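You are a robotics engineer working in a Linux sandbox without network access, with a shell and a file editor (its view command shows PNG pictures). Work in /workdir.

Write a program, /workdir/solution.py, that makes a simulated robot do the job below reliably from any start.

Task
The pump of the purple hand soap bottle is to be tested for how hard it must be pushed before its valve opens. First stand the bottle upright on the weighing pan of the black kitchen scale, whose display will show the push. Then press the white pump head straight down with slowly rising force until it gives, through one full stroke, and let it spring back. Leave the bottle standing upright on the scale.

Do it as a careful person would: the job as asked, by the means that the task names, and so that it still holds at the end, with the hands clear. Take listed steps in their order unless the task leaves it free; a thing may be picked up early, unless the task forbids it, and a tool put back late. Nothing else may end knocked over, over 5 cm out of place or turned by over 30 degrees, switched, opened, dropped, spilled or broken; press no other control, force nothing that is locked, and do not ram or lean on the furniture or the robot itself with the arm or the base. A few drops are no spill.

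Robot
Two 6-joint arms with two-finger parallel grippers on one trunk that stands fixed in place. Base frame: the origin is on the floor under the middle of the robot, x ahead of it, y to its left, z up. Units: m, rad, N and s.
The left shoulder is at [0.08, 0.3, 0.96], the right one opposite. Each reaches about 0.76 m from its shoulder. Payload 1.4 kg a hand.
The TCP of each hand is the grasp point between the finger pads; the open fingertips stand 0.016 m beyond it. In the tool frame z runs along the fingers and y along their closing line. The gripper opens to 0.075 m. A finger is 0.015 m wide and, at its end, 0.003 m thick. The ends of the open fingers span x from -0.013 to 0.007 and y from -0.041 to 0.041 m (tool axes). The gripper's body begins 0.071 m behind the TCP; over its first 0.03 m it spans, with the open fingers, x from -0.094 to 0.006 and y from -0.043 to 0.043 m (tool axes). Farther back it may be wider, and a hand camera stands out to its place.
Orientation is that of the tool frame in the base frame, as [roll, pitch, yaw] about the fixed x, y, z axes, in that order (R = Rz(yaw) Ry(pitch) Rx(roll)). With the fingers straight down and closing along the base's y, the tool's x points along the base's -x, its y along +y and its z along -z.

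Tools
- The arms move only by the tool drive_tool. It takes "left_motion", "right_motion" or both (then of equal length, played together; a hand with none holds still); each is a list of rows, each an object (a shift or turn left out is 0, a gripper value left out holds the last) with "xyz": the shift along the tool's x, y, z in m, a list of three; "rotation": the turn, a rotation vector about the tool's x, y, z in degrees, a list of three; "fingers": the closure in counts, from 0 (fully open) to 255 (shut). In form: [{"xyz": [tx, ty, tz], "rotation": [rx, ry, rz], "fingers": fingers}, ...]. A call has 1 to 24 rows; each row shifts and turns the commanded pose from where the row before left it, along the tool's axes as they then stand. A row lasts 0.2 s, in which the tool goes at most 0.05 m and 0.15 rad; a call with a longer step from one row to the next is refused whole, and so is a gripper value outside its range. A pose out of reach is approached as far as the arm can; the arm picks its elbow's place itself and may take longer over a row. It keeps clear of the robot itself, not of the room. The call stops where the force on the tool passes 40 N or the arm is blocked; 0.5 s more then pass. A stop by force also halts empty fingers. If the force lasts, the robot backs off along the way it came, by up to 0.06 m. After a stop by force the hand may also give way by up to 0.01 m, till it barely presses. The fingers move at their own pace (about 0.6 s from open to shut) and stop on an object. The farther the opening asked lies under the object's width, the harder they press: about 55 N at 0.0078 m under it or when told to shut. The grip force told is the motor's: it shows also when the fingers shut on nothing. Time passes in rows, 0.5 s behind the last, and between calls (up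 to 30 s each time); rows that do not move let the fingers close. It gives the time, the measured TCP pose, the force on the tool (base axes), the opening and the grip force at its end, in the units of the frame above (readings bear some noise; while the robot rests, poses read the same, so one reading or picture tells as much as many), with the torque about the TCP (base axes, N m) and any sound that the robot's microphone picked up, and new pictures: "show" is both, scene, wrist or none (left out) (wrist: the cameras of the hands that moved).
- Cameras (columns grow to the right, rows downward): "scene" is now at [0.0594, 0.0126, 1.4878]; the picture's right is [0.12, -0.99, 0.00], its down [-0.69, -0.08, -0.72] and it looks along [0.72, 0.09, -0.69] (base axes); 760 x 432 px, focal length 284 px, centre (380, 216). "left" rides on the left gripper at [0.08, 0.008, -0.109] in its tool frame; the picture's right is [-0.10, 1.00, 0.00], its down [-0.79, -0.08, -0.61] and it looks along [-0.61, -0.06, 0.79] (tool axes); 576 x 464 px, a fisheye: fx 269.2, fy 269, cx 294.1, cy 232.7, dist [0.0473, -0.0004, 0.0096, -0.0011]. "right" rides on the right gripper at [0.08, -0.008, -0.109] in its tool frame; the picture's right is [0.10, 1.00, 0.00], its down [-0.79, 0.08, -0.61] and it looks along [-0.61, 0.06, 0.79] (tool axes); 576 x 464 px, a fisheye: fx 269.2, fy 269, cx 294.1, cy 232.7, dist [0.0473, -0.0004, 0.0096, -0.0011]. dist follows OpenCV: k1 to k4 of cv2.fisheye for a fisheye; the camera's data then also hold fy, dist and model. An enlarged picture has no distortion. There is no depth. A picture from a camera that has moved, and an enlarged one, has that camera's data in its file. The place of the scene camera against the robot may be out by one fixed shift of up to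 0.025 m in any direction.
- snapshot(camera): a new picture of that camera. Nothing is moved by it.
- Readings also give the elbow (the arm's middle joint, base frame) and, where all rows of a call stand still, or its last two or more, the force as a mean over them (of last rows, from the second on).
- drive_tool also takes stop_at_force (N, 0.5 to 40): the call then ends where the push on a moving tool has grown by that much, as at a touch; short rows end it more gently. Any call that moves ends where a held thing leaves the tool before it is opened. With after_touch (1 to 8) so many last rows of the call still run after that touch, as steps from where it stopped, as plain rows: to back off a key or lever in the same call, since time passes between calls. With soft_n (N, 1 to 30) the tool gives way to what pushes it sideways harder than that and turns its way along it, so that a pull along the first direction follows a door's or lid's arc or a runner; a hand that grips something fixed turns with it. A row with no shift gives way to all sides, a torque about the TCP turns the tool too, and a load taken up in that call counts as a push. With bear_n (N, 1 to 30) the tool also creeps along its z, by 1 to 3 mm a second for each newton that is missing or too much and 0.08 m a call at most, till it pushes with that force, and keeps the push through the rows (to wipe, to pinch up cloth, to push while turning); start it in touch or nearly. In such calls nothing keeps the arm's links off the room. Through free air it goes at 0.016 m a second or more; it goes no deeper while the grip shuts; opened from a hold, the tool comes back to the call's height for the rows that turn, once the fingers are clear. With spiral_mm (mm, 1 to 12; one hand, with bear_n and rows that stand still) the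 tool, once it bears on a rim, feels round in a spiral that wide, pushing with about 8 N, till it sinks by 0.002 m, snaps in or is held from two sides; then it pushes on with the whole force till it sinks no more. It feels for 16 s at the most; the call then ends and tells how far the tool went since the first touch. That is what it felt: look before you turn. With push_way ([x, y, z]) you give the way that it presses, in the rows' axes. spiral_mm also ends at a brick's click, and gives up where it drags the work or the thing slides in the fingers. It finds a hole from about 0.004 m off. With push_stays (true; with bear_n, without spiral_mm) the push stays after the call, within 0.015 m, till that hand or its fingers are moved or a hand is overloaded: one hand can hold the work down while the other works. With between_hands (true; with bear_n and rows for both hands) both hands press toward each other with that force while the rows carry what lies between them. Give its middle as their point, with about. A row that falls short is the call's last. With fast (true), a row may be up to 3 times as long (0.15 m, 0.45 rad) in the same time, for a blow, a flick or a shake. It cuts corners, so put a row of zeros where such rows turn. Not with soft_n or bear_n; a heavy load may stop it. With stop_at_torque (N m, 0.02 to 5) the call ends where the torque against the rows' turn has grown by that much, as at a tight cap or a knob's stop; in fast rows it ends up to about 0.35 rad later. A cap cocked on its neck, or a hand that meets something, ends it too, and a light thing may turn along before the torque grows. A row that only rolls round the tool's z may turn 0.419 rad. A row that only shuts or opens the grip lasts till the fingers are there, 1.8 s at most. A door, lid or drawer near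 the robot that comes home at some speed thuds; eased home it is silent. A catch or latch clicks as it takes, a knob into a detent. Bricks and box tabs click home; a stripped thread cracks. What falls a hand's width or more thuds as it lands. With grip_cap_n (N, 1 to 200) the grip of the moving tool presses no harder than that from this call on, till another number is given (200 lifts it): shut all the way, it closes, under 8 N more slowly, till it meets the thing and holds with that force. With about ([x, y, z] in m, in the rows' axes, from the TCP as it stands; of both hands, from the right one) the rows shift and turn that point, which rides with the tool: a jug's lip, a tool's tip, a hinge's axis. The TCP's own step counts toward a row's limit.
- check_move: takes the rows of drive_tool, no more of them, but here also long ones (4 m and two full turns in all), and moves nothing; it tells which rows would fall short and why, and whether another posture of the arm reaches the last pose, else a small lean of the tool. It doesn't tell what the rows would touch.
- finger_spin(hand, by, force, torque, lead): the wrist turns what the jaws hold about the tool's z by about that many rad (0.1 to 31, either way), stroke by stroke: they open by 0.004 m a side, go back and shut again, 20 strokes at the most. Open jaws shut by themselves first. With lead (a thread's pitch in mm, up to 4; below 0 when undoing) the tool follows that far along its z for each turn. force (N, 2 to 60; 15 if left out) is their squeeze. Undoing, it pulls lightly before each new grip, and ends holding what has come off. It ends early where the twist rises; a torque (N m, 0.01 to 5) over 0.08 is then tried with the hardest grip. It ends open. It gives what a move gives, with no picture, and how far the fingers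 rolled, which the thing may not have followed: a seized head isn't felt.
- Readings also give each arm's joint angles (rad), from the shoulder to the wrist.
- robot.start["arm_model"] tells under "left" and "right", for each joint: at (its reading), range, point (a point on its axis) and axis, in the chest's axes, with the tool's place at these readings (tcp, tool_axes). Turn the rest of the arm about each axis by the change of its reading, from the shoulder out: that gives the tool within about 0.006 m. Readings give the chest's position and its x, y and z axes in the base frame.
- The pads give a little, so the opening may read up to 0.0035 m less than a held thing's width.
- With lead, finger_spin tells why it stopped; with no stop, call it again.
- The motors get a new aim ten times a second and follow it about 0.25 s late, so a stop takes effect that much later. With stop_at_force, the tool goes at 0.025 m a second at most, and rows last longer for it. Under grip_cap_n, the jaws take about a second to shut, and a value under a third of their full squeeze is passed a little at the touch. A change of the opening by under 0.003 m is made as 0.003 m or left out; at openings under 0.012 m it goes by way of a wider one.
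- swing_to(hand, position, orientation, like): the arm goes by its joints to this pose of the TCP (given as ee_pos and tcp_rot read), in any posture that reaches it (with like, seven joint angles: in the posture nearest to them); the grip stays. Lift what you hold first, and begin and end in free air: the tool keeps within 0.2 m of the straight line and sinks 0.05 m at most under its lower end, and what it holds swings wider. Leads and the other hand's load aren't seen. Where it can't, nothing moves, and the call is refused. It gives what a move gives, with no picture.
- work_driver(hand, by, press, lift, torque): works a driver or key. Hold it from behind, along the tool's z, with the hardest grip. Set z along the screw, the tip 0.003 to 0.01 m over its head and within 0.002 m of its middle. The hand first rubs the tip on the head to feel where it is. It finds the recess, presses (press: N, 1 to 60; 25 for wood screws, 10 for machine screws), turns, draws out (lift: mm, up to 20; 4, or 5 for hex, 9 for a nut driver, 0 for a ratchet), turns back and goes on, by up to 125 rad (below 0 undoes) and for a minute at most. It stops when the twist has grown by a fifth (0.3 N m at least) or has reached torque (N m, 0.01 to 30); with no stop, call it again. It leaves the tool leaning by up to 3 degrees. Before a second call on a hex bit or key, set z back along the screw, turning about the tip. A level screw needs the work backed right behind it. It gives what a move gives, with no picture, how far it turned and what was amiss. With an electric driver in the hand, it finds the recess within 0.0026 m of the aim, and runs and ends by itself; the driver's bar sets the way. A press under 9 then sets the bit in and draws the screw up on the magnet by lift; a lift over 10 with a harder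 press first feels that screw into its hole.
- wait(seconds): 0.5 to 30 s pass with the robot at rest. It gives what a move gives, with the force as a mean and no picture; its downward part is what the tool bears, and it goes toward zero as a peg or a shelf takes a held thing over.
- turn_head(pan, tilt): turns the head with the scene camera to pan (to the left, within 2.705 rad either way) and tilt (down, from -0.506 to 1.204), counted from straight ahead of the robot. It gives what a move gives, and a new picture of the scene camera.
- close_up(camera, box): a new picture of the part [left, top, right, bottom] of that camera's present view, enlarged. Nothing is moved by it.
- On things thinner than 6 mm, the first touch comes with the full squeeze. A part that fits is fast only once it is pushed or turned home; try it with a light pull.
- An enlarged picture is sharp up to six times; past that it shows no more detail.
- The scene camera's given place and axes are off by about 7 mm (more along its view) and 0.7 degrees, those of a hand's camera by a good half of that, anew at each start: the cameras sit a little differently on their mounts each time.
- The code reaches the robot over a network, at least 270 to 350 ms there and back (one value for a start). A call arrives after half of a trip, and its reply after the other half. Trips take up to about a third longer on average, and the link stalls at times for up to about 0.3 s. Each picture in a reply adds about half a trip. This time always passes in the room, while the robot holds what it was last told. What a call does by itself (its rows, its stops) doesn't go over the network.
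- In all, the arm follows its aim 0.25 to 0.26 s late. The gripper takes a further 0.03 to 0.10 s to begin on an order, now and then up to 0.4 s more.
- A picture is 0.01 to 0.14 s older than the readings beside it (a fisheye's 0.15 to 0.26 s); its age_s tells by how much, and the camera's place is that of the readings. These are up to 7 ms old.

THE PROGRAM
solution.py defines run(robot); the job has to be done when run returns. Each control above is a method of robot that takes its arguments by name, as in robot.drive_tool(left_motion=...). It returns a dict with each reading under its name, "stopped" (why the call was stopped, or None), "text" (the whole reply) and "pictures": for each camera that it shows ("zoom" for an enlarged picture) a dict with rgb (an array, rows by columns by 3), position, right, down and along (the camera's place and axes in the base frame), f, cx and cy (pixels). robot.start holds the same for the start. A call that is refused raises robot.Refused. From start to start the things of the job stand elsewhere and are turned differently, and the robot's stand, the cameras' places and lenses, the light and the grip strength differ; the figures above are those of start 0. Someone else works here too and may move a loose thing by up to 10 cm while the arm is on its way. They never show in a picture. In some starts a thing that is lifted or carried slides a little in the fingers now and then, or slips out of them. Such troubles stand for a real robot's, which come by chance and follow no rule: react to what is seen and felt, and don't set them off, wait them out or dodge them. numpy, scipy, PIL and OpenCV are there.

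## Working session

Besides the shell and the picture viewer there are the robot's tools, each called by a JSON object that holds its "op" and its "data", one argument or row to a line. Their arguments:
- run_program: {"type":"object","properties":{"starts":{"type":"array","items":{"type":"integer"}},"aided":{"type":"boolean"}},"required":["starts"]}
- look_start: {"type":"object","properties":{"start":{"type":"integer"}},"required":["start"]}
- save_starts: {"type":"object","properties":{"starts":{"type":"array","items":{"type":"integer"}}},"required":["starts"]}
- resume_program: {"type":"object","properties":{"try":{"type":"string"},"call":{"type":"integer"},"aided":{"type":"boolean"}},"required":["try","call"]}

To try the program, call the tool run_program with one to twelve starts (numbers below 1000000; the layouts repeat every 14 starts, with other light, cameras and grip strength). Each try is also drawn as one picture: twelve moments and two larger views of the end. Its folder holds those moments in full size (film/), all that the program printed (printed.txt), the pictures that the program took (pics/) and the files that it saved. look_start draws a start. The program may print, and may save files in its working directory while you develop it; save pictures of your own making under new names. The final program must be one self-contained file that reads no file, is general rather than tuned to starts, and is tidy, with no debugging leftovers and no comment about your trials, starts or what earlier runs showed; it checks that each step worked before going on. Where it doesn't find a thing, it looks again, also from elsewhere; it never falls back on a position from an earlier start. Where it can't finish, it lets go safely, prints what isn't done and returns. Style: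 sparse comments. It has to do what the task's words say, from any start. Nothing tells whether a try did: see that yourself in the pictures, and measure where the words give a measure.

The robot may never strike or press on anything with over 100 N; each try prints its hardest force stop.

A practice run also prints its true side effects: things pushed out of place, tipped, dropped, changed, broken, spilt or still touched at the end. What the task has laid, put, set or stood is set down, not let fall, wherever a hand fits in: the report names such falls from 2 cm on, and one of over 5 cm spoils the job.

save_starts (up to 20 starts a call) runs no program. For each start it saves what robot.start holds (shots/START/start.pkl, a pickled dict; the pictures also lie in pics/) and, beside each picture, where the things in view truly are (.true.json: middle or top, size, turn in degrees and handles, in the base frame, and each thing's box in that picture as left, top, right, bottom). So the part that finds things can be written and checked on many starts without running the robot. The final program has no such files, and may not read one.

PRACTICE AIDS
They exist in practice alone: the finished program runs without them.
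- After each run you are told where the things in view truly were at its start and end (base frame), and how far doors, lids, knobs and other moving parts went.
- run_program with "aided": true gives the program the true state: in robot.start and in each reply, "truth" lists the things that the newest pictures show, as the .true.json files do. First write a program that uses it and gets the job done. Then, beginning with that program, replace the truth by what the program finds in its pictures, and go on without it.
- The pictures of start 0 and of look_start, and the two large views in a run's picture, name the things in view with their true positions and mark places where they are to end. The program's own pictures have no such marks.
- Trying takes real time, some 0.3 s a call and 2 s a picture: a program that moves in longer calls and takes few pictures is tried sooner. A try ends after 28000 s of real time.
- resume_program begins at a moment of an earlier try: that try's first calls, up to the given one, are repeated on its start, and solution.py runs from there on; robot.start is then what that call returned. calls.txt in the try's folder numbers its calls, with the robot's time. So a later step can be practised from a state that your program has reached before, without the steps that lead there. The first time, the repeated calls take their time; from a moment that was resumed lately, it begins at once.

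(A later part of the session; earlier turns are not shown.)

```bash
cd /workdir; cat dev/build.sh; cat dev/parts/a_head.py; cat dev/parts/c_arm.py
```

```text
#!/bin/bash
cd /workdir; P="dev/parts/a_head.py dev/parts/b_vision.py dev/parts/b_scene.py dev/parts/c_arm.py dev/parts/d_hand.py dev/parts/e_job.py"
if [ "$1" = final ]; then cat $P | grep -v '#DBG' > solution.py; else cat $P dev/dbg2.py "$@" > solution.py; fi
python3 -m py_compile solution.py; rm -rf __pycache__
"""Stand the soap bottle on the kitchen scale, then press its pump through one slow stroke."""
from contextlib import suppress

import cv2
import numpy as np
from scipy.spatial.transform import Rotation

UP = np.array([0.0, 0.0, 1.0])
WORKTOP = 0.92      # where the search for the scale begins
PAN = 0.018         # the pan over the worktop
COLLAR = 0.159      # the middle of the pump's collar over the bottle's foot
HEAD = 0.055        # the top of the pump head over the middle of the collar
STROKE = 0.013
WEIGHT = 4.6
GRIP = 45.0
HARDEST = 24.0
CLEARANCE = 0.016   # the carried bottle's foot over the pan
ROUNDS = 24


class Trouble(Exception):
    """A step that could not be done."""


def unit(v):
    return v / np.maximum(np.linalg.norm(v, axis=-1, keepdims=True), 1e-12)


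def turn(rotvec):
    return Rotation.from_rotvec(rotvec).as_matrix()


def rotvec(matrix):
    return Rotation.from_matrix(matrix).as_rotvec()


def heading(v):
    return np.arctan2(v[1], v[0])


def facing(yaw, pitch=0.0):
    """Tool axes with the fingers toward yaw, closing level, dipped by pitch."""
    z = np.array([np.cos(yaw) * np.cos(pitch), np.sin(yaw) * np.cos(pitch), -np.sin(pitch)])
    y = np.array([-np.sin(yaw), np.cos(yaw), 0.0])
    return np.c_[np.cross(y, z), y, z]


class Arm:
    """One arm, commanded by its joints, which act as springs with dry friction."""

    STIFFNESS = np.array([80.0, 80.0, 80.0, 10.0, 10.0, 10.0])
    FRICTION = np.array([0.005, 0.010, 0.010, 0.007, 0.005, 0.005])

    def __init__(self, robot, hand):
        self.robot, self.hand = robot, hand
        model = robot.start["arm_model"][hand]
        used = np.linalg.norm(model["axis"], axis=1) > 0.5
        chest = np.array(robot.start["chest position"])
        self.home = np.array(model["at"])[used]
        self.limits = np.array(model["range"])[used]
        self.points = np.array(model["point"])[used] + chest
        self.axes = unit(np.array(model["axis"])[used])
        self.home_tcp = np.array(model["tcp"]) + chest
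        self.home_tool = turn(rotvec(np.array(model["tool_axes"]).T))
        self.shoulder = self.points[0]
        self.q = self.home
        self.read(robot.start)
        self.sent = self.q.copy()
        self.lift = 0.0
        self.way = np.zeros(6)
        self.lost = False
        self.lag = {loaded: np.array([self.FRICTION, -self.FRICTION]) for loaded in (False, True)}

    def forward(self, q):
        rot, shift, points, axes = np.eye(3), np.zeros(3), [], []
        for point, axis, step in zip(self.points, self.axes, turn(self.axes * (q - self.home)[:, None])):
            points.append(rot @ point + shift)
            axes.append(rot @ axis)
            shift = shift + rot @ (point - step @ point)
            rot = rot @ step
        tcp = rot @ self.home_tcp + shift
        return tcp, rot @ self.home_tool, np.vstack([np.cross(axes, tcp - points).T, np.transpose(axes)])

    def inverse(self, pos, rot, q, margin=0.0):
        weight = np.array([1, 1, 1, 0.3, 0.3, 0.3])
        for _ in range(60):
            tcp, tool, jac = self.forward(q)
            miss = weight * np.r_[pos - tcp, rotvec(rot @ tool.T)]
            if np.linalg.norm(miss) < 2e-5:
                break
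            jac = weight[:, None] * jac
            step = jac.T @ np.linalg.solve(jac @ jac.T + 5e-5 * np.eye(6), miss)
            step *= min(1.0, 0.3 / max(np.abs(step).max(), 1e-9))
            q = np.clip(q + step, self.limits[:, 0] + margin, self.limits[:, 1] - margin)
        return q, np.linalg.norm(miss)

    def solve(self, pos, rot, q=None):
        q, miss = self.inverse(pos, rot, self.q if q is None else q, 0.01)
        if miss > 0.001:
            raise Trouble(f"the {self.hand} arm does not reach {np.round(pos, 3)}")
        return q

    def reaches(self, pos, rot=None):
        try:
            return self.solve(pos, self.toward(pos) if rot is None else rot) is not None
        except Trouble:
            return False

    def read(self, reply):
        self.reply = reply
        self.pos = np.array(reply[self.hand + "_ee_pos"])
        self.rot = Rotation.from_euler("xyz", reply[self.hand + "_tcp_rot"]).as_matrix()
        self.width = reply[self.hand + "_gripper_width"]
        self.q = self.inverse(self.pos, self.rot, self.q)[0]

    def span(self, point):
        return np.linalg.norm((point - self.shoulder)[:2])

    def toward(self, point, pitch=0.0):
        return facing(heading(point - self.shoulder), pitch)

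    def wind(self, q, lift):
        """The joints' deflection that makes the tool push upward with that force."""
        return self.forward(q)[2][2] * lift / self.STIFFNESS

    def compliance(self, q):
        """How far the command must lie below the tool for each newton of a downward push."""
        return self.forward(q)[2][2] @ self.wind(q, 1.0)

    def send(self, commands, **options):
        """Plays the commanded joint angles, a row for each."""
        pos, rot, _ = self.forward(self.sent)
        rows, ends = [], []
        for goal in commands:
            begin = ends[-1] if ends else self.sent
            new_pos, new_rot, _ = self.forward(goal)
            parts = int(max(np.linalg.norm(new_pos - pos) / 0.044,
                            np.linalg.norm(rotvec(rot.T @ new_rot)) / 0.135)) + 1
            for k in range(1, parts + 1):
                ends.append(begin + (goal - begin) * k / parts)
                new_pos, new_rot, _ = self.forward(ends[-1])
                rows.append({"xyz": (rot.T @ (new_pos - pos)).tolist(),
                             "rotation": np.degrees(rotvec(rot.T @ new_rot)).tolist()})
                pos, rot = new_pos, new_rot
        for k in range(0, len(rows), 24):
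            self.read(self.robot.drive_tool(**{self.hand + "_motion": rows[k:k + 24]}, **options))
            if self.reply["stopped"] or "out of reach" in self.reply["text"]:
                self.sent, self.lift, self.lost = self.q.copy(), 0.0, True
                raise Trouble(f"the {self.hand} arm was stopped: {self.reply['stopped'] or 'out of reach'}")
        self.sent = ends[-1]

    def lead(self, loaded=False):
        """How far each joint's command must run ahead, for the way that it last went."""
        return np.where(self.way > 0, *self.lag[loaded])

    def follow(self, path, learn=0.5, lift=None):
        """Runs through these joint angles; a new lift is taken up before the move, or given up after it."""
        begin = last = self.q
        lead = self.sent - self.q - self.wind(self.q, self.lift)
        lift = self.lift if lift is None else lift
        most, ramp = max(lift, self.lift), np.linspace(self.lift, lift, 9)[1:]
        rows = [(q, most) for q in path]
        if lift > self.lift:
            rows = [(begin, share) for share in ramp] + rows
        elif lift < self.lift:
            rows += [(path[-1], share) for share in ramp]
        commands = []
        for q, self.lift in rows:
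            moves = np.abs(q - last) > 0.0015
            self.way = np.where(moves, np.sign(q - last), self.way)
            last = np.where(moves, q, last)
            lead = np.where(moves, self.lead(most > 0), lead)
            commands.append(q + self.wind(q, self.lift) + lead)
        self.send(commands)
        miss = learn * np.clip(path[-1] - self.q, -0.012, 0.012) * (last != begin) * (not self.lost)
        self.lag[most > 0] += miss * [self.way > 0, self.way < 0]

    def settle(self):
        """In free air, recovers the command that a stop has changed."""
        if self.lost:
            self.sent, self.lost = self.q + self.lead(), False

    def shares(self, rows):
        """Eased shares of a move, one for each row."""
        t = np.arange(1, rows + 1) / rows
        return t - 0.7 * np.sin(2 * np.pi * t) / (2 * np.pi)

    def move(self, pos, rot=None, speed=0.08, **options):
        """Moves the tool along a straight line."""
        rot = self.rot if rot is None else rot
        spin = rotvec(self.rot.T @ rot)
        length = max(np.linalg.norm(pos - self.pos), 0.2 * np.linalg.norm(spin))
        path = [self.q]
        for s in self.shares(int(length / (0.2 * speed)) + 2):
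            path.append(self.solve(self.pos + s * (pos - self.pos), self.rot @ turn(s * spin), path[-1]))
        self.follow(path[1:], **options)

    def swing(self, pos, rot):
        """Moves the joints evenly to a pose."""
        goal = self.solve(pos, rot)
        length = max(np.linalg.norm(pos - self.pos) / 0.025, np.abs(goal - self.q).max() / 0.09)
        self.follow([self.q + s * (goal - self.q) for s in self.shares(int(length) + 2)])

    def place(self, pos, rot, speed=0.08, within=0.002, lift=None):
        """Moves, then trims what the friction left over."""
        self.move(pos, rot, speed, lift=lift)
        for _ in range(3):
            if np.linalg.norm(pos - self.pos) < within:
                break
            self.move(pos, rot, speed, learn=0.8)

    def grip(self, fingers, **options):
        self.read(self.robot.drive_tool(**{self.hand + "_motion": [{"fingers": fingers}]}, **options))

    def bear(self, lift, rows):
        """Brings the upward push of the tool evenly to that force."""
        change, self.lift = self.wind(self.q, lift - self.lift), lift
        self.send([self.sent + change * k / rows for k in range(1, rows + 1)])
```

```bash
cd /workdir; cat dev/parts/d_hand.py
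```

```text
def enlarge(robot, camera, view, point, half):
    size = np.array(view.rgb.shape[1::-1])
    reach = np.clip(half / view.pixel_size(point), 20, size[1] // 2 - 1)
    middle = np.clip(view.project(point), reach, size - reach)
    box = np.r_[middle - reach, middle + reach].astype(int).tolist()
    return robot.close_up(camera=camera, box=box)["pictures"]["zoom"]


class Hand(Arm):
    """An arm with its camera. Its places are the motors' readings, which are set right by looking."""

    def __init__(self, robot, hand):
        super().__init__(robot, hand)
        self.lens = View.of(robot.start["pictures"][hand])
        self.lens.origin, self.lens.axes = (self.lens.origin - self.pos) @ self.rot, self.lens.axes @ self.rot
        self.offset, self.calibrated = np.zeros(3), False
        self.tilt = np.eye(3)
        self.bias = np.zeros(3)
        self.held, self.dip = np.zeros(3), 0.0
        self.deepest = 0.0

    def level(self, point, pitch=0.0, swerve=0.0):
        """The orientation to command for fingers that truly point level at a place."""
        return self.tilt @ turn(UP * swerve) @ self.toward(point, pitch)

    def behind(self, point, distance, swerve=0.0):
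        distance = min(distance, self.span(point) - 0.25)
        return point - distance * facing(heading(point - self.shoulder) + swerve)[:, 2]

    def park(self):
        if self.pos[2] < 1.02:
            self.move(np.r_[self.pos[:2], 1.025], speed=0.12)
        rot = facing(np.sign(self.shoulder[1]) * 0.45)
        self.swing(np.r_[(self.shoulder + 0.27 * rot[:, 2])[:2], 1.14], rot)
        self.settle()

    def back_off(self, distance):
        """Draws the fingers straight back, as far as the arm's fold allows."""
        way = unit(self.rot[:, 2] * [1, 1, 0])
        for length in np.arange(distance, 0, -0.01):
            if self.reaches(self.pos - length * way, self.rot):
                return self.move(self.pos - length * way)

    def calibrate(self):
        """Measures the camera's place against the open fingers."""
        if not self.calibrated and self.width > 0.07:
            self.lens.rgb = self.robot.snapshot(camera=self.hand)["pictures"][self.hand]["rgb"]
            fingers = search_fingers(self.lens, self.width)
            log('fingers', self.hand, fingers.pos, round(fingers.score, 2))  #DBG
            if fingers.score > 0.5:
                self.offset, self.calibrated = fingers.pos, True

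    def close_up(self, point, half):
        local = (self.tilt @ (point - self.pos)) @ self.rot + self.offset
        view = View.of(enlarge(self.robot, self.hand, self.lens, local, half))
        view.origin = self.pos + (view.origin - self.rot @ self.offset - self.pos) @ self.tilt
        view.axes = view.axes @ self.tilt
        return view

    def find_pump(self, guess, half, known=None):
        """The pump near a guess; a pose that is already known is tried beside the search."""
        found = []
        for wider, enough in ((0.0, 0.54), (0.02, 0.45)):
            view = self.close_up(guess + 0.02 * UP, half + wider + 0.04)
            found.append(search_pump(view, guess, half + wider, 4 if half + wider > 0.03 else 3))
            if known:
                found.append(fit_pump(view, known))
            log('   see', [(((p.pos - guess) * 1000).round(1).tolist(), round(p.score, 2)) for p in found], np.degrees(best(found).rot[:2, 2]).round(1))  #DBG
            if best(found).score > enough:
                return best(found)
        raise Trouble(f"the {self.hand} hand does not see the pump")

    def sight(self, guess, half, known=None):
        """Finds the standing pump, and takes its axis as the true vertical."""
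        pump = self.find_pump(guess, half, known)
        if pump.rot[2, 2] < 0.97:
            raise Trouble("the bottle does not stand upright")
        lean = turn(np.cross(UP, pump.rot[:, 2]))
        self.tilt = self.tilt @ lean
        return Pose(self.pos + (pump.pos - self.pos) @ lean, lean.T @ pump.rot, score=pump.score)

    def resight(self, pump, within):
        seen = self.sight(pump.pos, within, pump)
        if np.linalg.norm(seen.pos - pump.pos) > within:
            raise Trouble("the bottle has been moved")
        return seen

    def holds(self):
        return 0.005 < self.width < 0.045

    def on_collar(self):
        return 0.029 < self.width < 0.038

    def tool(self):
        return self.tilt.T @ self.rot

    def collar(self):
        return self.pos + self.tool() @ self.held

    def foot(self):
        return self.collar() + COLLAR * self.tool() @ [np.cos(self.dip), 0, np.sin(self.dip)]

    def grasp(self, pump):
        """Closes in on the collar, look by look, and grips it over its whole height."""
        for back in (0.10, 0.05, 0.025, 0.0):
            self.place(self.behind(pump.pos, back), self.level(pump.pos))
            say(self, f'in{back}')  #DBG
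            pump = self.resight(pump, 0.025 if back > 0.06 else 0.015)
        self.place(self.behind(pump.pos, -0.002) - 0.0025 * UP, self.level(pump.pos))
        self.grip(255, grip_cap_n=GRIP)
        say(self, 'grip', pump.pos)  #DBG
        self.held, self.dip = (pump.pos - self.pos) @ self.tool(), -np.arcsin(self.tool()[2, 2])
        if not self.on_collar():
            raise Trouble("the fingers have not closed on the collar")
        self.check_hold()

    def check_hold(self):
        """Looks how the bottle sits in the fingers; tells whether that is as before."""
        if not self.holds():
            raise Trouble("the bottle has slipped out of the fingers")
        before, tool = self.foot(), self.tool()
        if not self.on_collar():
            self.held[0] = max(self.held[0], 0.02)
        for _ in range(2):
            pump = search_held(self.close_up(self.collar() + 0.01 * UP, 0.06), self.collar(), tool[:, 1])
            log('   held', ((pump.pos - self.pos) @ tool * 1000).round(1), round(pump.score, 2), np.degrees([-np.arcsin(pump.rot[:, 2] @ tool[:, 2]), self.dip]).round(1))  #DBG
            if pump.score > 0.45:
                self.held, dip = (pump.pos - self.pos) @ tool, -np.arcsin(pump.rot[:, 2] @ tool[:, 2])
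                self.dip = dip if abs(dip - self.dip) > 0.1 else self.dip
                break
        return np.linalg.norm(self.foot() - before) < 0.006

    def holding(self, foot):
        """The pose of the tool in which the held bottle is upright, with its foot at that place."""
        rot = self.level(foot, self.dip)
        return foot + COLLAR * UP - self.tilt.T @ rot @ self.held, rot

    def bottle_to(self, foot, speed):
        """Carries the bottle to a place; tells whether it got there without sliding."""
        pos, rot = self.holding(foot)
        self.solve(pos, rot)
        try:
            self.place(pos, rot, speed, 0.004, lift=WEIGHT)
        except Trouble as trouble:
            print(f"While carrying, {trouble}")
            log('STOP', trouble)  #DBG
        say(self, 'carry', pos)  #DBG
        return self.check_hold() and self.lift > 0

    def set_down(self, level):
        """Rights the bottle over its foot, lowers it to that level and lets the ground take its weight."""
        foot = self.foot()
        if np.linalg.norm((self.collar() - foot)[:2]) > 0.012:
            self.move(*self.holding(foot), 0.04, learn=0)
            say(self, 'right')  #DBG
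        pos, rot = self.holding(np.r_[foot[:2], level])
        self.move(pos, rot, 0.03, learn=0, lift=0.0)
        say(self, 'down', pos)  #DBG
        if self.pos[2] < pos[2] - 0.03:
            raise Trouble("the bottle does not come to stand")

    def let_go(self):
        if self.lift:
            self.bear(0.0, 10)
        self.grip(0)
        say(self, 'open')  #DBG

    def stiff_swerve(self, pump):
        """The wrist gives less when the fingers point aside: the angle that is stiff enough and in reach."""
        side = np.sign(pump.rot[:, 0] @ self.toward(pump.pos)[:, 1]) or 1.0
        point = self.behind(pump.pos, -0.008) + (HEAD + 0.03) * UP
        q, found = self.q, 0.0
        for swerve in side * np.arange(0, 1.1, 0.04):
            q, miss = self.inverse(point, self.level(point, 0.06, swerve), q, 0.01)
            if miss > 0.001 or abs(q[4] - np.pi / 2) > 1.25:
                break
            found = swerve
            if self.compliance(q) < 0.007:
                break
        return found

    def over_head(self, pump, share, back, gap):
        swerve = share * self.stiff_swerve(pump)
        self.place(self.behind(pump.pos, back, swerve) + (HEAD + 0.008 + gap) * UP, self.level(pump.pos, 0.06, swerve))
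        say(self, f'ov{share},{gap}')  #DBG

    def poise(self, pump):
        """Brings the shut fingertips just over the pump head, look by look."""
        self.grip(255, grip_cap_n=GRIP)
        for share, back, gap in ((0, 0.11, 0.02), (0.4, 0.06, 0.025), (0.8, 0.03, 0.022), (1, 0.009, 0.012)):
            self.over_head(pump, share, back, gap)
            pump = self.resight(pump, 0.03 if back > 0.05 else 0.02)
        self.over_head(pump, 1, 0.009, 0.005)
        pump = self.resight(pump, 0.008)
        self.over_head(pump, 1, 0.009, 0.004)
        return pump

    def watch_stroke(self, pump, expected):
        """Measures how far the head is down."""
        for _ in range(2):
            view = self.close_up(pump.pos + 0.02 * UP, 0.06)
            seen = best(fit_pump(view, Pose(pump.pos, pump.rot, np.clip(expected + change, 0, STROKE)), 0.01)
                        for change in (-0.002, 0, 0.002))
            log('   stroke', round(seen.stroke * 1000, 1), round(seen.score, 2), ((seen.pos - pump.pos) * 1000).round(1), np.degrees(seen.rot[:2, 2]).round(1))  #DBG
            if seen.score > 0.5:
                return seen
        raise Trouble("the pump is no longer seen under the fingers")

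    def press(self, pump):
        """Pushes harder step by step until the head is all the way down."""
        give, rise = self.compliance(self.q), 1.5
        log('give', give, self.q)  #DBG
        while pump.stroke < STROKE - 0.0004:
            if rise - self.lift > HARDEST:
                raise Trouble("the pump does not go all the way down")
            # The controller drops a push that lags too far behind its command at the end of a call.
            lag = np.linalg.norm(self.forward(self.sent)[0] - self.pos) + rise * give
            if lag * (1 - 0.004 / give) > 0.047:
                return self.press_through(pump)
            self.bear(self.lift - rise, 6)
            say(self, 'press')  #DBG
            pump = self.watch_stroke(pump, pump.stroke + 0.001)
            self.deepest = max(self.deepest, pump.stroke)
        return pump

    def press_through(self, pump):
        """Does the rest of the stroke within one call, with the force that the part seen so far calls for."""
        if pump.stroke < 0.001:
            raise Trouble("the pump does not give")
        peak = np.clip(-1.3 * self.lift * (STROKE + 0.002) / (pump.stroke + 0.002), 0.8 * HARDEST, HARDEST)
        log('through', peak)  #DBG
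        self.deepest = STROKE
        shares = np.r_[np.arange(1, 13) / 12, np.ones(4), np.arange(7, -1, -1) / 8]
        self.send([self.sent - self.wind(self.q, (peak + self.lift) * share) for share in shares], stop_at_force=40)
        say(self, 'through')  #DBG
        seen = self.watch_stroke(pump, pump.stroke + 0.001)
        if seen.stroke < pump.stroke - 0.001:
            raise Trouble("the fingers have slid off the pump head")
        return seen

    def ease_off(self):
        if self.lift:
            self.bear(0.0, 10)
        self.move(self.pos + 0.022 * UP, learn=0)
        say(self, 'off')  #DBG
```

```bash
cd /workdir; cat dev/parts/e_job.py; cat dev/dbg2.py; cat dev/lg.sh
```

```text
class Job:
    """Places of the scale and the bottle are those seen by the scene camera; a hand's bias converts them."""

    def __init__(self, robot):
        self.robot = robot
        self.hands = [Hand(robot, side) for side in ("left", "right")]
        self.overview = self.scale = self.bottle = None
        self.placed = self.sprung_back = False

    def attempt(self, step, *arguments):
        try:
            step(*arguments)
        except (Trouble, self.robot.Refused) as trouble:
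            print(f"Trouble: {trouble}")
            log('TROUBLE', trouble)  #DBG

    def survey(self):
        self.placed = False
        for pan, tilt in ((0.0, 0.8), (0.4, 0.7), (-0.4, 0.7), (0.0, 1.05), (0.0, 0.55)):
            self.overview = View.of(self.robot.turn_head(pan=pan, tilt=tilt)["pictures"]["scene"])
            self.scale = find_scale(self.overview)
            log('scale', self.scale.pos, round(np.degrees(heading(self.scale.rot[:, 0])), 1), round(self.scale.score, 2))  #DBG
            if self.scale.score > 0.55 and self.spot_bottle(self.overview):
                self.placed = self.on_pan()
                return
        raise Trouble("the scale and the standing bottle are not both seen")

    def spot_bottle(self, view):
        pixel = purple_pixel(view)
        if pixel is None:
            return False
        middle = view.on_level(pixel, self.scale.pos[2] + 0.055)
        bottle = search_bottle(view, middle, self.scale.pos[2])
        if off_scale(self.scale, bottle.pos) > 0:
            bottle = search_bottle(view, middle, self.scale.pos[2] - PAN)
        log('bottle', bottle.pos, ((bottle.pos - self.scale.pos) * 1000).round(), round(np.degrees(heading(bottle.rot[:, 0]))), round(bottle.score, 2))  #DBG
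        if bottle.score > 0.25:
            self.bottle = bottle
        return bottle.score > 0.25

    def track_scale(self):
        """Looks at the scale again, as far as the arm leaves it in view."""
        view = View.of(self.robot.snapshot(camera="scene")["pictures"]["scene"])
        yaws = heading(self.scale.rot[:, 0]) + 0.07 * np.arange(-7, 8)
        seen = search_scale(view, self.scale.pos, 0.13, yaws, (1,), 1e-6)
        log('track', ((seen.pos - self.scale.pos) * 1000).round(1), round(seen.score, 2))  #DBG
        if seen.score > 0.45:
            self.scale = seen
        return view

    def on_pan(self):
        return np.linalg.norm(self.bottle.pos - self.scale.pos) < 0.03 and off_scale(self.scale, self.bottle.pos) < 0

    def come_near(self, hand):
        """Brings the hand before the bottle, and finds the pump with both cameras at one time."""
        hand.calibrate()
        for back, rise in ((0.2, 0.0), (0.18, 0.0), (0.15, 0.03), (0.15, -0.02)):
            before = self.bottle.pos
            collar = before + hand.bias + COLLAR * UP
            hand.swing(hand.behind(collar, back) + rise * UP, hand.level(collar))
            say(hand, 'near')  #DBG
            self.spot_bottle(self.track_scale())
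            if np.linalg.norm(self.bottle.pos - before) < 0.02:
                hand.calibrate()
                with suppress(Trouble):
                    return hand.sight(collar, 0.06)
        raise Trouble("the pump is not found on the bottle")

    def over(self, hand, spot):
        """Where the hand is to hold the bottle's foot over a spot."""
        return np.r_[spot[:2], self.scale.pos[2] + CLEARANCE] + hand.bias

    def serves(self, hand, spot):
        collar = self.over(hand, spot) + COLLAR * UP
        return hand.reaches(hand.behind(collar, -0.005), hand.level(collar))

    def choose_spot(self, hand):
        """The pan, or else a bare place on the worktop where the other hand can take over."""
        for short in np.arange(0, 0.021, 0.005):
            if self.serves(hand, hand.behind(self.scale.pos, short)):
                return hand.behind(self.scale.pos, short)
        other = self.hands[hand is self.hands[0]]
        level = np.r_[self.bottle.pos[:2], self.scale.pos[2] - PAN]
        ring = drum(0.05, 0, 0)
        plain = np.median(brightness(self.overview, self.scale.pos + 3.4 * ring))
        for shift in sorted(np.mgrid[-0.2:0.21:0.01, -0.2:0.21:0.01, 0:1].reshape(3, -1).T, key=np.linalg.norm):
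            spot = level + shift
            if 0.38 < other.span(spot) < 0.67 and 0.36 < hand.span(spot) < 0.69 and off_scale(self.scale, spot) > 0.07:
                free = np.linalg.norm(spot + ring - level, axis=1) > 0.06
                if np.all(brightness(self.overview, spot + ring)[free] > 0.4 * plain):
                    return spot
        raise Trouble("neither hand reaches the pan")

    def choose_carrier(self):
        spot = self.bottle.pos
        able = [hand for hand in self.hands if hand.span(spot) > 0.35 and self.serves(hand, spot)]
        if not able:
            return min(self.hands, key=lambda hand: hand.span(spot))
        return min(able, key=lambda hand: max(hand.span(spot), hand.span(self.scale.pos)))

    def bring_bottle(self):
        hand = self.choose_carrier()
        try:
            pump = self.come_near(hand)
            hand.bias = pump.pos - self.bottle.pos - COLLAR * UP
            self.choose_spot(hand)
            hand.grasp(pump)
            hand.bias = hand.foot() - self.bottle.pos
            log('bias', hand.bias, np.degrees(rotvec(hand.tilt)).round(1))  #DBG
            self.carry(hand)
        finally:
            if hand.holds():
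                on_scale = off_scale(self.scale, hand.foot() - hand.bias) < 0
                self.attempt(hand.set_down, self.scale.pos[2] - PAN * (not on_scale) + hand.bias[2])
            self.attempt(hand.let_go)
            self.withdraw(hand)

    def carry(self, hand):
        """Lifts the bottle and takes it over its spot; one that slides off the collar goes only as far as even ground."""
        spot, speed = self.bottle.pos, 0.04
        for _ in range(10):
            arrived = hand.bottle_to(self.over(hand, spot), speed)
            foot = hand.foot() - hand.bias
            if not hand.on_collar() and abs(off_scale(self.scale, foot)) > 0.045:
                return
            if not arrived:
                spot, speed = foot, 0.04
                continue
            self.track_scale()
            spot, speed = self.choose_spot(hand), 0.08
            if np.linalg.norm((spot - foot)[:2]) < 0.01:
                return
        raise Trouble("the bottle does not get to its place")

    def press_pump(self):
        hand = min(self.hands, key=lambda hand: max(hand.span(self.bottle.pos), 0.85 - hand.span(self.bottle.pos)))
        try:
            pump = self.come_near(hand)
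            if not self.on_pan():
                raise Trouble("the bottle is off the pan")
            pump = hand.poise(pump)
            try:
                pump = hand.press(pump)
            finally:
                hand.ease_off()
            self.sprung_back = hand.watch_stroke(hand.find_pump(pump.pos, 0.02), 0.0).stroke < 0.002
        finally:
            self.withdraw(hand)

    def withdraw(self, hand):
        self.attempt(hand.back_off, 0.12)
        self.attempt(hand.park)
        self.attempt(hand.grip, 0)

    def pressed(self):
        return any(hand.deepest > 0.9 * STROKE for hand in self.hands)

    def next_step(self):
        self.survey()
        if not self.placed:
            self.bring_bottle()
        elif not self.pressed():
            self.placed = False
            self.press_pump()

    def run(self):
        for hand in self.hands:
            self.attempt(hand.park)
        for _ in range(ROUNDS):
            self.attempt(self.next_step)
            if self.placed and self.pressed():
                break
        else:
            self.attempt(self.survey)
        missing = [text for text, done in (("the bottle is not seen standing on the pan", self.placed),
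                                           ("the pump has not been pressed through a full stroke", self.pressed()),
                                           ("the pump was not seen to spring back", self.sprung_back)) if not done]
        print("Not done: " + "; ".join(missing) if missing else "Done")


def run(robot):
    Job(robot).run()
np.set_printoptions(precision=4,suppress=True,linewidth=200)
LOG=open('log.txt','w')
def log(*a): print(*a,file=LOG,flush=True)
def truth(o,name):
    for t in o.get('truth',[]):
        if t['name']==name: return t
def say(A,tag,goal=None):
    o=A.reply; b=truth(o,'hand soap bottle'); p=truth(o,'soap pump'); cp=A.forward(A.sent)[0]
    log(f"{tag:9s} {A.hand[0]} t={o['t']:.1f} p={A.pos} e={((A.pos-goal)*1000).round(1) if goal is not None else ''} lag={np.linalg.norm(cp-A.pos)*1000:.0f} pitch={-np.degrees(np.arcsin(A.rot[2,2])):.1f} L={A.lift:.1f} Fz={o[A.hand+'_contact_force'][2]} w={A.width}",'|',b and (b['centre'],b['yaw'],b['tilt']),p and p['now'],o.get('sound',''))
#!/bin/bash
# lg.sh run [pattern-to-drop]
grep -v "${2:-^   see\|^in0\|^fingers}" /workdir/runs/$1/log.txt | sed 's/ e= lag/ lag/; s/stopped in row/row/; s/; the commanded.*//; s/\[ */[/g; s/  */ /g' | cut -c1-175
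```

```bash
cd /workdir; cat dev/parts/b_vision.py; cat dev/parts/b_scene.py
```

```text
class View:
    """A picture with the place and the lens of its camera."""

    def __init__(self, rgb, origin, axes, focal, centre, dist=None):
        self.rgb, self.origin, self.axes = rgb, np.array(origin), np.array(axes)
        self.focal, self.centre, self.dist = np.array(focal), np.array(centre), dist

    @classmethod
    def of(cls, picture):
        return cls(picture["rgb"], picture["position"], [picture[k] for k in ("right", "down", "along")],
                   (picture["f"], picture.get("fy", picture["f"])), (picture["cx"], picture["cy"]),
                   picture["dist"] if picture.get("model") == "fisheye" else None)

    def bent(self, angle):
        return angle * np.polyval(np.r_[self.dist[::-1], 1.0], angle ** 2)

    def project(self, points):
        d = (points - self.origin) @ self.axes.T
        if self.dist is None:
            return self.centre + self.focal * d[..., :2] / np.maximum(d[..., 2:], 1e-4)
        angle = np.arctan2(np.linalg.norm(d[..., :2], axis=-1, keepdims=True), d[..., 2:])
        return self.centre + self.focal * unit(d[..., :2]) * self.bent(angle)

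    def rays(self, pixels):
        d = (pixels - self.centre) / self.focal
        if self.dist is None:
            return unit(np.concatenate([d, np.ones_like(d[..., :1])], -1)) @ self.axes
        angles = np.linspace(0, 1.6, 200)
        angle = np.interp(np.linalg.norm(d, axis=-1, keepdims=True), self.bent(angles), angles)
        return np.concatenate([unit(d) * np.sin(angle), np.cos(angle)], -1) @ self.axes

    def on_level(self, pixels, height):
        rays = self.rays(pixels)
        return self.origin + rays * (height - self.origin[2]) / rays[..., 2:]

    def pixel_size(self, point):
        return np.linalg.norm(point - self.origin) / self.focal[0]

    def resampled(self, point, half, step, axes=None):
        """The surroundings of a point as an upright camera sees them, in pixels of that size."""
        if axes is None:
            along = unit(point - self.origin)
            right = unit(np.cross(along, UP))
            axes = np.array([right, np.cross(along, right), along])
        d, count = axes @ (point - self.origin), int(half / step)
        new = View(None, self.origin, axes, (d[2] / step,) * 2, count - d[:2] / step)
        grid = np.dstack(np.meshgrid(*[np.arange(2.0 * count + 1)] * 2))
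        source = self.project(self.origin + new.rays(grid)).astype(np.float32)
        shrink = np.linalg.norm(source[count, count + 1] - source[count, count])
        rgb = cv2.GaussianBlur(self.rgb.astype(np.float32), (0, 0), max(0.45 * shrink, 0.3))
        new.rgb = cv2.remap(rgb, source, None, cv2.INTER_LINEAR, borderValue=(np.nan,) * 3)
        return new

    def edges(self, blur):
        """Gradients of brightness and hue in units of their noise: rows, columns, channel, direction."""
        red, green, blue = np.moveaxis(np.log(self.rgb + 12.0), 2, 0)
        bands = cv2.GaussianBlur(np.dstack([red + green + blue, red - green, blue - green]), (0, 0), blur)
        grad = np.stack(np.gradient(bands, axis=(1, 0)), -1)
        noise = np.nanpercentile(np.linalg.norm(grad, axis=-1), 35, axis=(0, 1))
        return np.nan_to_num(grad / (noise[:, None] + 1e-4)).astype(np.float32)


def sample(image, pixels):
    image = image.reshape(*image.shape[:2], -1)
    return np.stack([cv2.remap(np.ascontiguousarray(image[..., k]), pixels.astype(np.float32), None, cv2.INTER_LINEAR)
                     for k in range(image.shape[2])], -1)


def orientations(view, blur=1.0):
    """For each pixel, the doubled angle of its edge, as long as the edge is clear."""
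    gx, gy = np.moveaxis(view.edges(0.8), -1, 0)
    field = np.dstack([(gx * gx - gy * gy).sum(2), 2 * (gx * gy).sum(2)])
    return cv2.GaussianBlur(field / ((gx * gx + gy * gy).sum(2)[..., None] + 30.0), (0, 0), blur)


def doubled(normals):
    return np.stack([normals[..., 0] ** 2 - normals[..., 1] ** 2, 2 * normals[..., 0] * normals[..., 1]], -1)


def drum(radius, low, high):
    angles = np.arange(24) * np.pi / 12
    return np.array([[radius * np.cos(a), radius * np.sin(a), z] for z in (low, high) for a in angles])


class Pose:
    """Where a thing stands, and how well its outline agrees with a picture."""

    def __init__(self, pos, rot, stroke=0.0, score=0.0):
        self.pos, self.rot, self.stroke, self.score = pos, rot, stroke, score

    def stepped(self, step):
        return Pose(self.pos + step[:3], turn(step[3:6]) @ self.rot, self.stroke + step[6])

    def carry(self, points):
        """Model points (x, y, z, share of the stroke) in the base frame."""
        return self.pos + (points[..., :3] - self.stroke * points[..., 3:4] * UP) @ self.rot.T


class Shape:
    """A thing made of convex parts, to be found by its outline and by the near half of rims seen from below."""

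    def __init__(self, fixed, sliding=(), rims=(), spacing=0.001, floor=-np.inf):
        self.parts = [np.c_[part, np.full(len(part), share)]
                      for share, parts in ((0, fixed), (1, sliding), (0, rims)) for part in parts]
        self.solid, self.spacing, self.floor = len(fixed) + len(sliding), spacing, floor

    def outline(self, view, pose):
        """Points of the outline in the model, with their pixels and outward normals."""
        hulls = []
        for part in self.parts:
            pixels = view.project(pose.carry(part))
            order = cv2.convexHull(pixels.astype(np.float32), returnPoints=False)[:, 0]
            order = np.r_[order, order[0]]
            sides = np.diff(pixels[order], axis=0)
            hulls.append((part[order], pixels[order], unit(sides[:, ::-1] * [1, -1]), np.linalg.norm(sides, axis=1)))
        found = []
        for own, (corners, pixels, normals, lengths) in enumerate(hulls):
            ends = np.r_[0, np.cumsum(lengths)]
            marks = np.arange(0.5, ends[-1], self.spacing / view.pixel_size(pose.pos))
            points = np.array([np.interp(marks, ends, column) for column in corners.T]).T
            seen = view.project(pose.carry(points))
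            outward = normals[np.searchsorted(ends, marks) - 1]
            free = points[:, 2] > self.floor
            for other, (_, border, across, _) in enumerate(hulls[:self.solid]):
                if other != own:
                    free &= (seen @ across.T - (border[:-1] * across).sum(1)).max(1) > 0.3
            if own >= self.solid:
                free = outward[:, 1] < 0
            found.append((points[free], seen[free], outward[free]))
        return [np.concatenate(column) for column in zip(*found)]

    def agreement(self, view, field, pose):
        _, pixels, normals = self.outline(view, pose)
        return float((sample(field, pixels[None])[0] * doubled(normals)).sum(1).mean())

    def search(self, view, field, pose):
        """Slides the outline over the picture and gives the best place."""
        _, pixels, normals = self.outline(view, pose)
        corner = np.floor(pixels.min(0))
        cols, rows = np.round(pixels - corner).astype(int).T
        template = np.zeros((rows.max() + 1, cols.max() + 1, 2), np.float32)
        np.add.at(template, (rows, cols), doubled(normals) / len(normals))
        _, score, _, at = cv2.minMaxLoc(cv2.matchTemplate(field, template, cv2.TM_CCORR))
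        shift = (at - corner) * ((pose.pos - view.origin) @ view.axes[2]) / view.focal
        return Pose(pose.pos + shift @ view.axes[:2], pose.rot, pose.stroke, score)

    def refine(self, view, grad, pose, slack, reaches=(6, 4, 3, 2, 2)):
        """Draws the outline onto the nearest edges; slack is how far each unknown may give."""
        total = np.zeros(7)
        for reach in reaches:
            points, pixels, normals = self.outline(view, pose)
            offsets = np.arange(-reach - 1, reach + 1.01, 0.25)
            lines = pixels[:, None] + offsets[:, None] * normals[:, None]
            across = sample(grad, lines).reshape(len(points), -1, 3, 2) @ normals[:, None, :, None]
            strength = np.linalg.norm(across[..., 0], axis=-1)
            peaks = (strength >= np.roll(strength, 1, 1)) & (strength > np.roll(strength, -1, 1))
            peaks[:, [0, -1]] = False
            best = (peaks * np.sqrt(strength) * np.exp(-(offsets / reach) ** 2)).argmax(1)
            power = (peaks * strength)[np.arange(len(best)), best] ** 2
            miss, clear = offsets[best], power / (power + 16.0)
            jac = np.array([((view.project(pose.stepped(1e-5 * e).carry(points)) - pixels) * normals).sum(1) / 1e-5
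                            for e in np.eye(7)]).T
            step = np.zeros(7)
            for _ in range(5):
                weight = 0.3 * clear / (1 + ((miss - jac @ step) / (0.3 * reach)) ** 2)
                step = np.linalg.solve(jac.T @ (weight[:, None] * jac) + np.diag(slack ** -2.0),
                                       jac.T @ (weight * miss) - total / slack ** 2)
            pose, total = pose.stepped(step), total + step
        pose.score = float((clear * np.exp(-(miss - jac @ step) ** 2)).mean())
        return pose


def pump_shapes():
    """The pump about the middle of its collar, nozzle along x: its round parts, these from below, and all of it."""
    neck = [np.r_[drum(0.0175, -0.010, 0.009), drum(0.0168, 0.009, 0.0098)],
            np.r_[drum(0.0105, 0.009, 0.016), drum(0.0098, 0.016, 0.0168)],
            drum(0.0065, 0.016, 0.0207), drum(0.0039, 0.020, 0.0386)]
    socket = drum(0.0053, 0.0386, 0.0496)
    ball = 0.0032 * unit(np.mgrid[-1:2, -1:2, -1:2].reshape(3, -1).T)
    head = np.concatenate([ball + [x, side * y, 0.0518] for side in (1, -1)
                           for x, y in ((-0.0086, 0.0059), (0.0033, 0.0067), (0.0332, 0.0009))])
    tube = np.r_[drum(0.0022, 0, 0)[:, ::-1] + [0, 0, 0.0464], drum(0.0022, 0, 0)[:, ::-1] + [0.0354, 0, 0.0472]]
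    spout = np.r_[drum(0.0026, 0, 0) + [0.0348, 0, 0.0431], drum(0.0026, 0, 0) + [0.0328, 0, 0.0472]]
    rims = [drum(0.0175, -0.0096, -0.0096), drum(0.0145, -0.010, -0.010)]
    return [Shape(neck, *parts, floor=-0.0099) for parts in ([[socket]], [[socket], rims], [[socket, head, tube, spout]])]


def finger_shape(opening):
    """The ends of the fingers in the tool frame."""
    parts = []
    for side in (1, -1):
        cuts = [np.array([[0.007, inner, z], [0.007, outer, z], [back, inner, z]]) + [0, opening / 2, 0]
                for z, inner, outer, back in ((0.016, 0, 0.0008, -0.0071), (-0.0126, 0, 0.006, -0.0282),
                                              (-0.030, 0.001, 0.0132, -0.0425))]
        parts += [np.r_[cuts[k], cuts[k + 1]] * [1, side, 1] for k in (0, 1)]
    return Shape(parts, floor=-0.025)


NECK, HELD_NECK, PUMP = pump_shapes()


def best(poses):
    return max(poses, key=lambda pose: pose.score)


def fit_pump(view, pose, stroke_slack=1e-6):
    """Refines a pose that is right to a millimetre or two."""
    close = view.resampled(pose.pos + 0.02 * pose.rot[:, 2], 0.06, 0.0003)
    slack = np.array([0.02, 0.02, 0.02, 0.06, 0.06, 0.2, stroke_slack])
    return PUMP.refine(close, close.edges(1.1), pose, slack, (8, 6, 4, 3, 2, 2))


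def search_pump(view, guess, half, steps=4):
    """Looks for the upright pump within half of a guess, at several ranges and leans."""
    wide = view.resampled(guess + 0.02 * UP, half + 0.045, 0.0007)
    field = orientations(wide)
    pose = best(NECK.search(wide, field, Pose(view.origin + (guess - view.origin) * scale, turn(wide.axes[2] * lean)))
                for scale in np.exp(0.06 * np.arange(-steps, steps + 1)) for lean in 0.07 * np.arange(1 - steps, steps))
    close = view.resampled(pose.pos + 0.02 * UP, 0.06, 0.00035)
    pose = NECK.refine(close, close.edges(1.0), pose, np.array([0.02, 0.02, 0.02, 0.08, 0.08, 0.01, 1e-6]))
    field = orientations(close, 2.0)
    turned = [Pose(pose.pos, pose.rot @ turn(UP * angle)) for angle in np.arange(0, 2 * np.pi, 0.14)]
    return fit_pump(view, max(turned, key=lambda pose: PUMP.agreement(close, field, pose)))


def search_held(view, guess, hinge):
    """The pump's round parts between the fingers, swung about their closing line."""
    wide, close = view.resampled(guess + 0.01 * UP, 0.06, 0.0005), view.resampled(guess + 0.01 * UP, 0.07, 0.0003)
    field, grad = orientations(wide), close.edges(1.1)
    slack = np.array([0.02, 0.02, 0.02, 0.1, 0.1, 0.01, 1e-6])
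    found = [HELD_NECK.search(wide, field, Pose(view.origin + (guess - view.origin) * scale, turn(hinge * lean)))
             for scale in np.exp(0.04 * np.arange(-4, 4)) for lean in 0.06 * np.arange(-5, 6)]
    return best(HELD_NECK.refine(close, grad, pose, slack) for pose in sorted(found, key=lambda pose: pose.score)[-12:])


def search_fingers(view, opening):
    """Where a view, given in the tool frame, shows the tool's own origin."""
    shape = finger_shape(opening)
    close = view.resampled(np.array([0, 0, -0.005]), 0.085, 0.0005, view.axes)
    field = orientations(close, 1.5)
    pose = best(shape.search(close, field, Pose(view.origin * share, np.eye(3))) for share in 0.015 * np.arange(-6, 7))
    return shape.refine(close, close.edges(1.0), pose, np.array([0.005, 0.005, 0.005, 1e-6, 1e-6, 1e-6, 1e-6]))


def slab(length, width, corner, *heights):
    """Rounded rectangles about the z axis."""
    angles = (np.arange(24) + 0.5) * np.pi / 12
    ways = np.c_[np.cos(angles), np.sin(angles)]
    ring = np.sign(ways) * [length / 2 - corner, width / 2 - corner] + corner * ways
    return np.concatenate([np.c_[ring, np.full(len(ring), z)] for z in heights])


# The scale about the middle of its pan, display toward -x; the soap about the bottle's foot, wide along y.
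SCALE_MIDDLE = np.array([-0.018, 0.0, 0.0])
SCALE = Shape([np.r_[slab(0.22, 0.17, 0.02, -0.002, 0), slab(0.209, 0.159, 0.016, -0.01)] + SCALE_MIDDLE], spacing=0.003)
DISPLAY = np.mgrid[-0.111:-0.095:5j, -0.026:0.026:9j, 0:0:1j].reshape(3, -1).T
SOAP = Shape([np.r_[slab(0.041, 0.0806, 0.02, 0.002), slab(0.0432, 0.0809, 0.02, 0.034),
                    slab(0.041, 0.074, 0.02, 0.105), slab(0.043, 0.06, 0.017, 0.129)],
              drum(0.0175, 0.149, 0.168)], spacing=0.002)
FROM_ABOVE = np.array([[0.0, -1, 0], [-1, 0, 0], [0, 0, -1]])


def brightness(view, points):
    return sample(view.rgb.astype(np.float32), view.project(points)[None])[0].sum(1)


def search_scale(view, middle, half, yaws, ranges, height_slack):
    """The scale's best place within half of a point."""
    top = view.resampled(middle, half + 0.15, 0.004, FROM_ABOVE)
    field = orientations(top)
    pose = best(SCALE.search(top, field, Pose(view.origin + (middle - view.origin) * share, turn(UP * yaw)))
                for yaw in yaws for share in ranges)
    top = view.resampled(pose.pos, 0.2, 0.002, FROM_ABOVE)
    slack = np.array([0.02, 0.02, height_slack, 1e-6, 1e-6, 0.1, 1e-6])
    return SCALE.refine(top, top.edges(1.0), pose, slack, (4, 3, 2, 2))


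def find_scale(view):
    middle = view.on_level(view.centre, WORKTOP)
    pose = search_scale(view, middle, 0.55, np.arange(-1.6, 1.55, 0.08), (0.92, 0.96, 1, 1.04, 1.08), 0.02)
    flipped = Pose(pose.carry(np.r_[2 * SCALE_MIDDLE, 0]), pose.rot @ turn(UP * np.pi), score=pose.score)
    return max(pose, flipped, key=lambda way: np.median(brightness(view, way.pos + DISPLAY @ way.rot.T)))


def off_scale(scale, points):
    """How far points lie outside the scale's plan; below zero inside it."""
    beyond = np.abs((points - scale.pos) @ scale.rot - SCALE_MIDDLE)[..., :2] - [0.11, 0.085]
    return beyond.max(-1)


def purple_pixel(view):
    red, green, blue = np.moveaxis(np.log(cv2.GaussianBlur(view.rgb.astype(np.float32), (0, 0), 1.0) + 12.0), 2, 0)
    reddish, bluish = red - green - 0.5 * np.median(red - green), blue - green - 0.5 * np.median(blue - green)
    purple = cv2.GaussianBlur(np.clip(np.minimum(2 * reddish, bluish) - 0.12, 0, 0.2), (0, 0), 11)
    _, amount, _, at = cv2.minMaxLoc(purple)
    return np.array(at, float) if amount > 0.006 else None


def search_bottle(view, middle, level):
    """The upright bottle about a point, with its foot at that level."""
    close = view.resampled(middle, 0.135, 0.0012)
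    field = orientations(close, 1.2)
    foot = view.on_level(view.project(middle), level + 0.065) - 0.065 * UP
    pose = best(SOAP.search(close, field, Pose(foot, turn(UP * yaw))) for yaw in np.arange(0, np.pi, 0.2))
    pose.pos = view.on_level(view.project(pose.pos), level)
    return SOAP.refine(close, close.edges(1.0), pose, np.array([0.02, 0.02, 1e-6, 1e-6, 1e-6, 0.2, 1e-6]), (4, 3, 2, 2))
```

```bash
cd /workdir; ls runs; cat dev/e11.py; cat dev/e10.py; cat runs/029_start1/log.txt | cut -c1-200 | head -60; ls runs/029_start1
```

```text
002_start0
003_start0
004_start0
005_start1
005_start2
006_start10
006_start11
006_start12
006_start13
006_start14
006_start3
006_start4
006_start5
006_start6
006_start7
006_start8
006_start9
007_start10
008_start10
009_start10
010_start10
011_start10
012_start10
013_start10
014_start10
015_start10
016_start10
017_start10
018_start1
018_start3
019_start14
019_start16
019_start18
019_start19
019_start20
019_start21
020_start21
021_start21
022_start21
023_start21
024_start21
025_start21
026_start18
026_start21
026_start22
026_start23
027_start18
028_start18
029_start1
import pickle
def revive(robot,start,hand,dq):
    robot.start=pickle.load(open(f'/workdir/runs/00{5 if start in (1,2) else 6}_start{start}/saved.pkl','rb'))['start']
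    A=Hand(robot,hand); A.q=np.array(A.home); A.read(robot.wait(seconds=0.5))
    for _ in range(3): A.read(A.reply)
    A.sent=A.q+np.array(dq)/1000
    return A
def rep(A,tag):
    cp,cr,_=A.forward(A.sent); F=np.array(A.reply[A.hand+'_contact_force']); b=truth(A.reply,'hand soap bottle')
    print(f"{tag:6s} z={A.pos[2]:.4f} lag={np.linalg.norm(cp-A.pos)*1000:.0f} rot={np.degrees(np.linalg.norm(rotvec(cr@A.rot.T))):.1f} dq={((A.sent-A.q)*1000).round()} F={F} lim={50+4*np.linalg.norm(F):.0f} bz={b and b['centre'][2]} {A.reply['stopped'] and 'STOP'}")
def run(robot):
    A=revive(robot,1,'right',[0,0,0,0,0,0]); rep(A,'go'); print(A.wind(A.q,4.6)*1000,A.compliance(A.q))
    q0=A.q; q1=A.solve(A.pos+0.03*UP,A.rot); w=A.wind(q0,4.6)
    try:
        for s in np.arange(0.6,2.4,0.1):
            A.send([q0+w*s]); rep(A,f'{s:.2f}')
    except Trouble as e: print(e); rep(A,'end')
def run(robot):
    J=Job(robot)
    for h in J.hands: h.park()
    for n in range(14):
      try:
        J.survey(); hand=min(J.hands,key=lambda h:h.span(J.bottle.pos))
        try:
            pump=J.come_near(hand); hand.bias=pump.pos-J.bottle.pos-COLLAR*UP
            for back in (0.10,0.05,0.025,0.0):
                hand.place(hand.behind(pump.pos,back),hand.level(pump.pos)); pump=hand.resight(pump,0.025)
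            dz,deep=((-0.0035,0.005),(0,0))[n%2]
            goal=hand.behind(pump.pos,-deep)+dz*UP
            hand.place(goal,hand.level(pump.pos)); hand.grip(255,grip_cap_n=200); say(hand,f'GRIP{n%2}',pump.pos)
            p0=hand.pos; rot=hand.rot
            try:
                hand.move(p0+0.03*UP,rot,0.04,lift=WEIGHT); say(hand,'LIFTED')
                if hand.width>0.029:
                    hand.move(hand.behind(hand.pos,0.05),rot); say(hand,'MOVED')
                    hand.move(np.r_[p0[:2],hand.pos[2]],rot); say(hand,'MOVED')
                hand.lower()
            except Trouble as e: say(hand,'STOP'); log('STOPPED',e)
        finally:
            hand.let_go(); hand.park()
      except Trouble as e: log('TROUBLE',e)
calls.txt
film
film.png
log.txt
pics
printed.txt
solution.py
```

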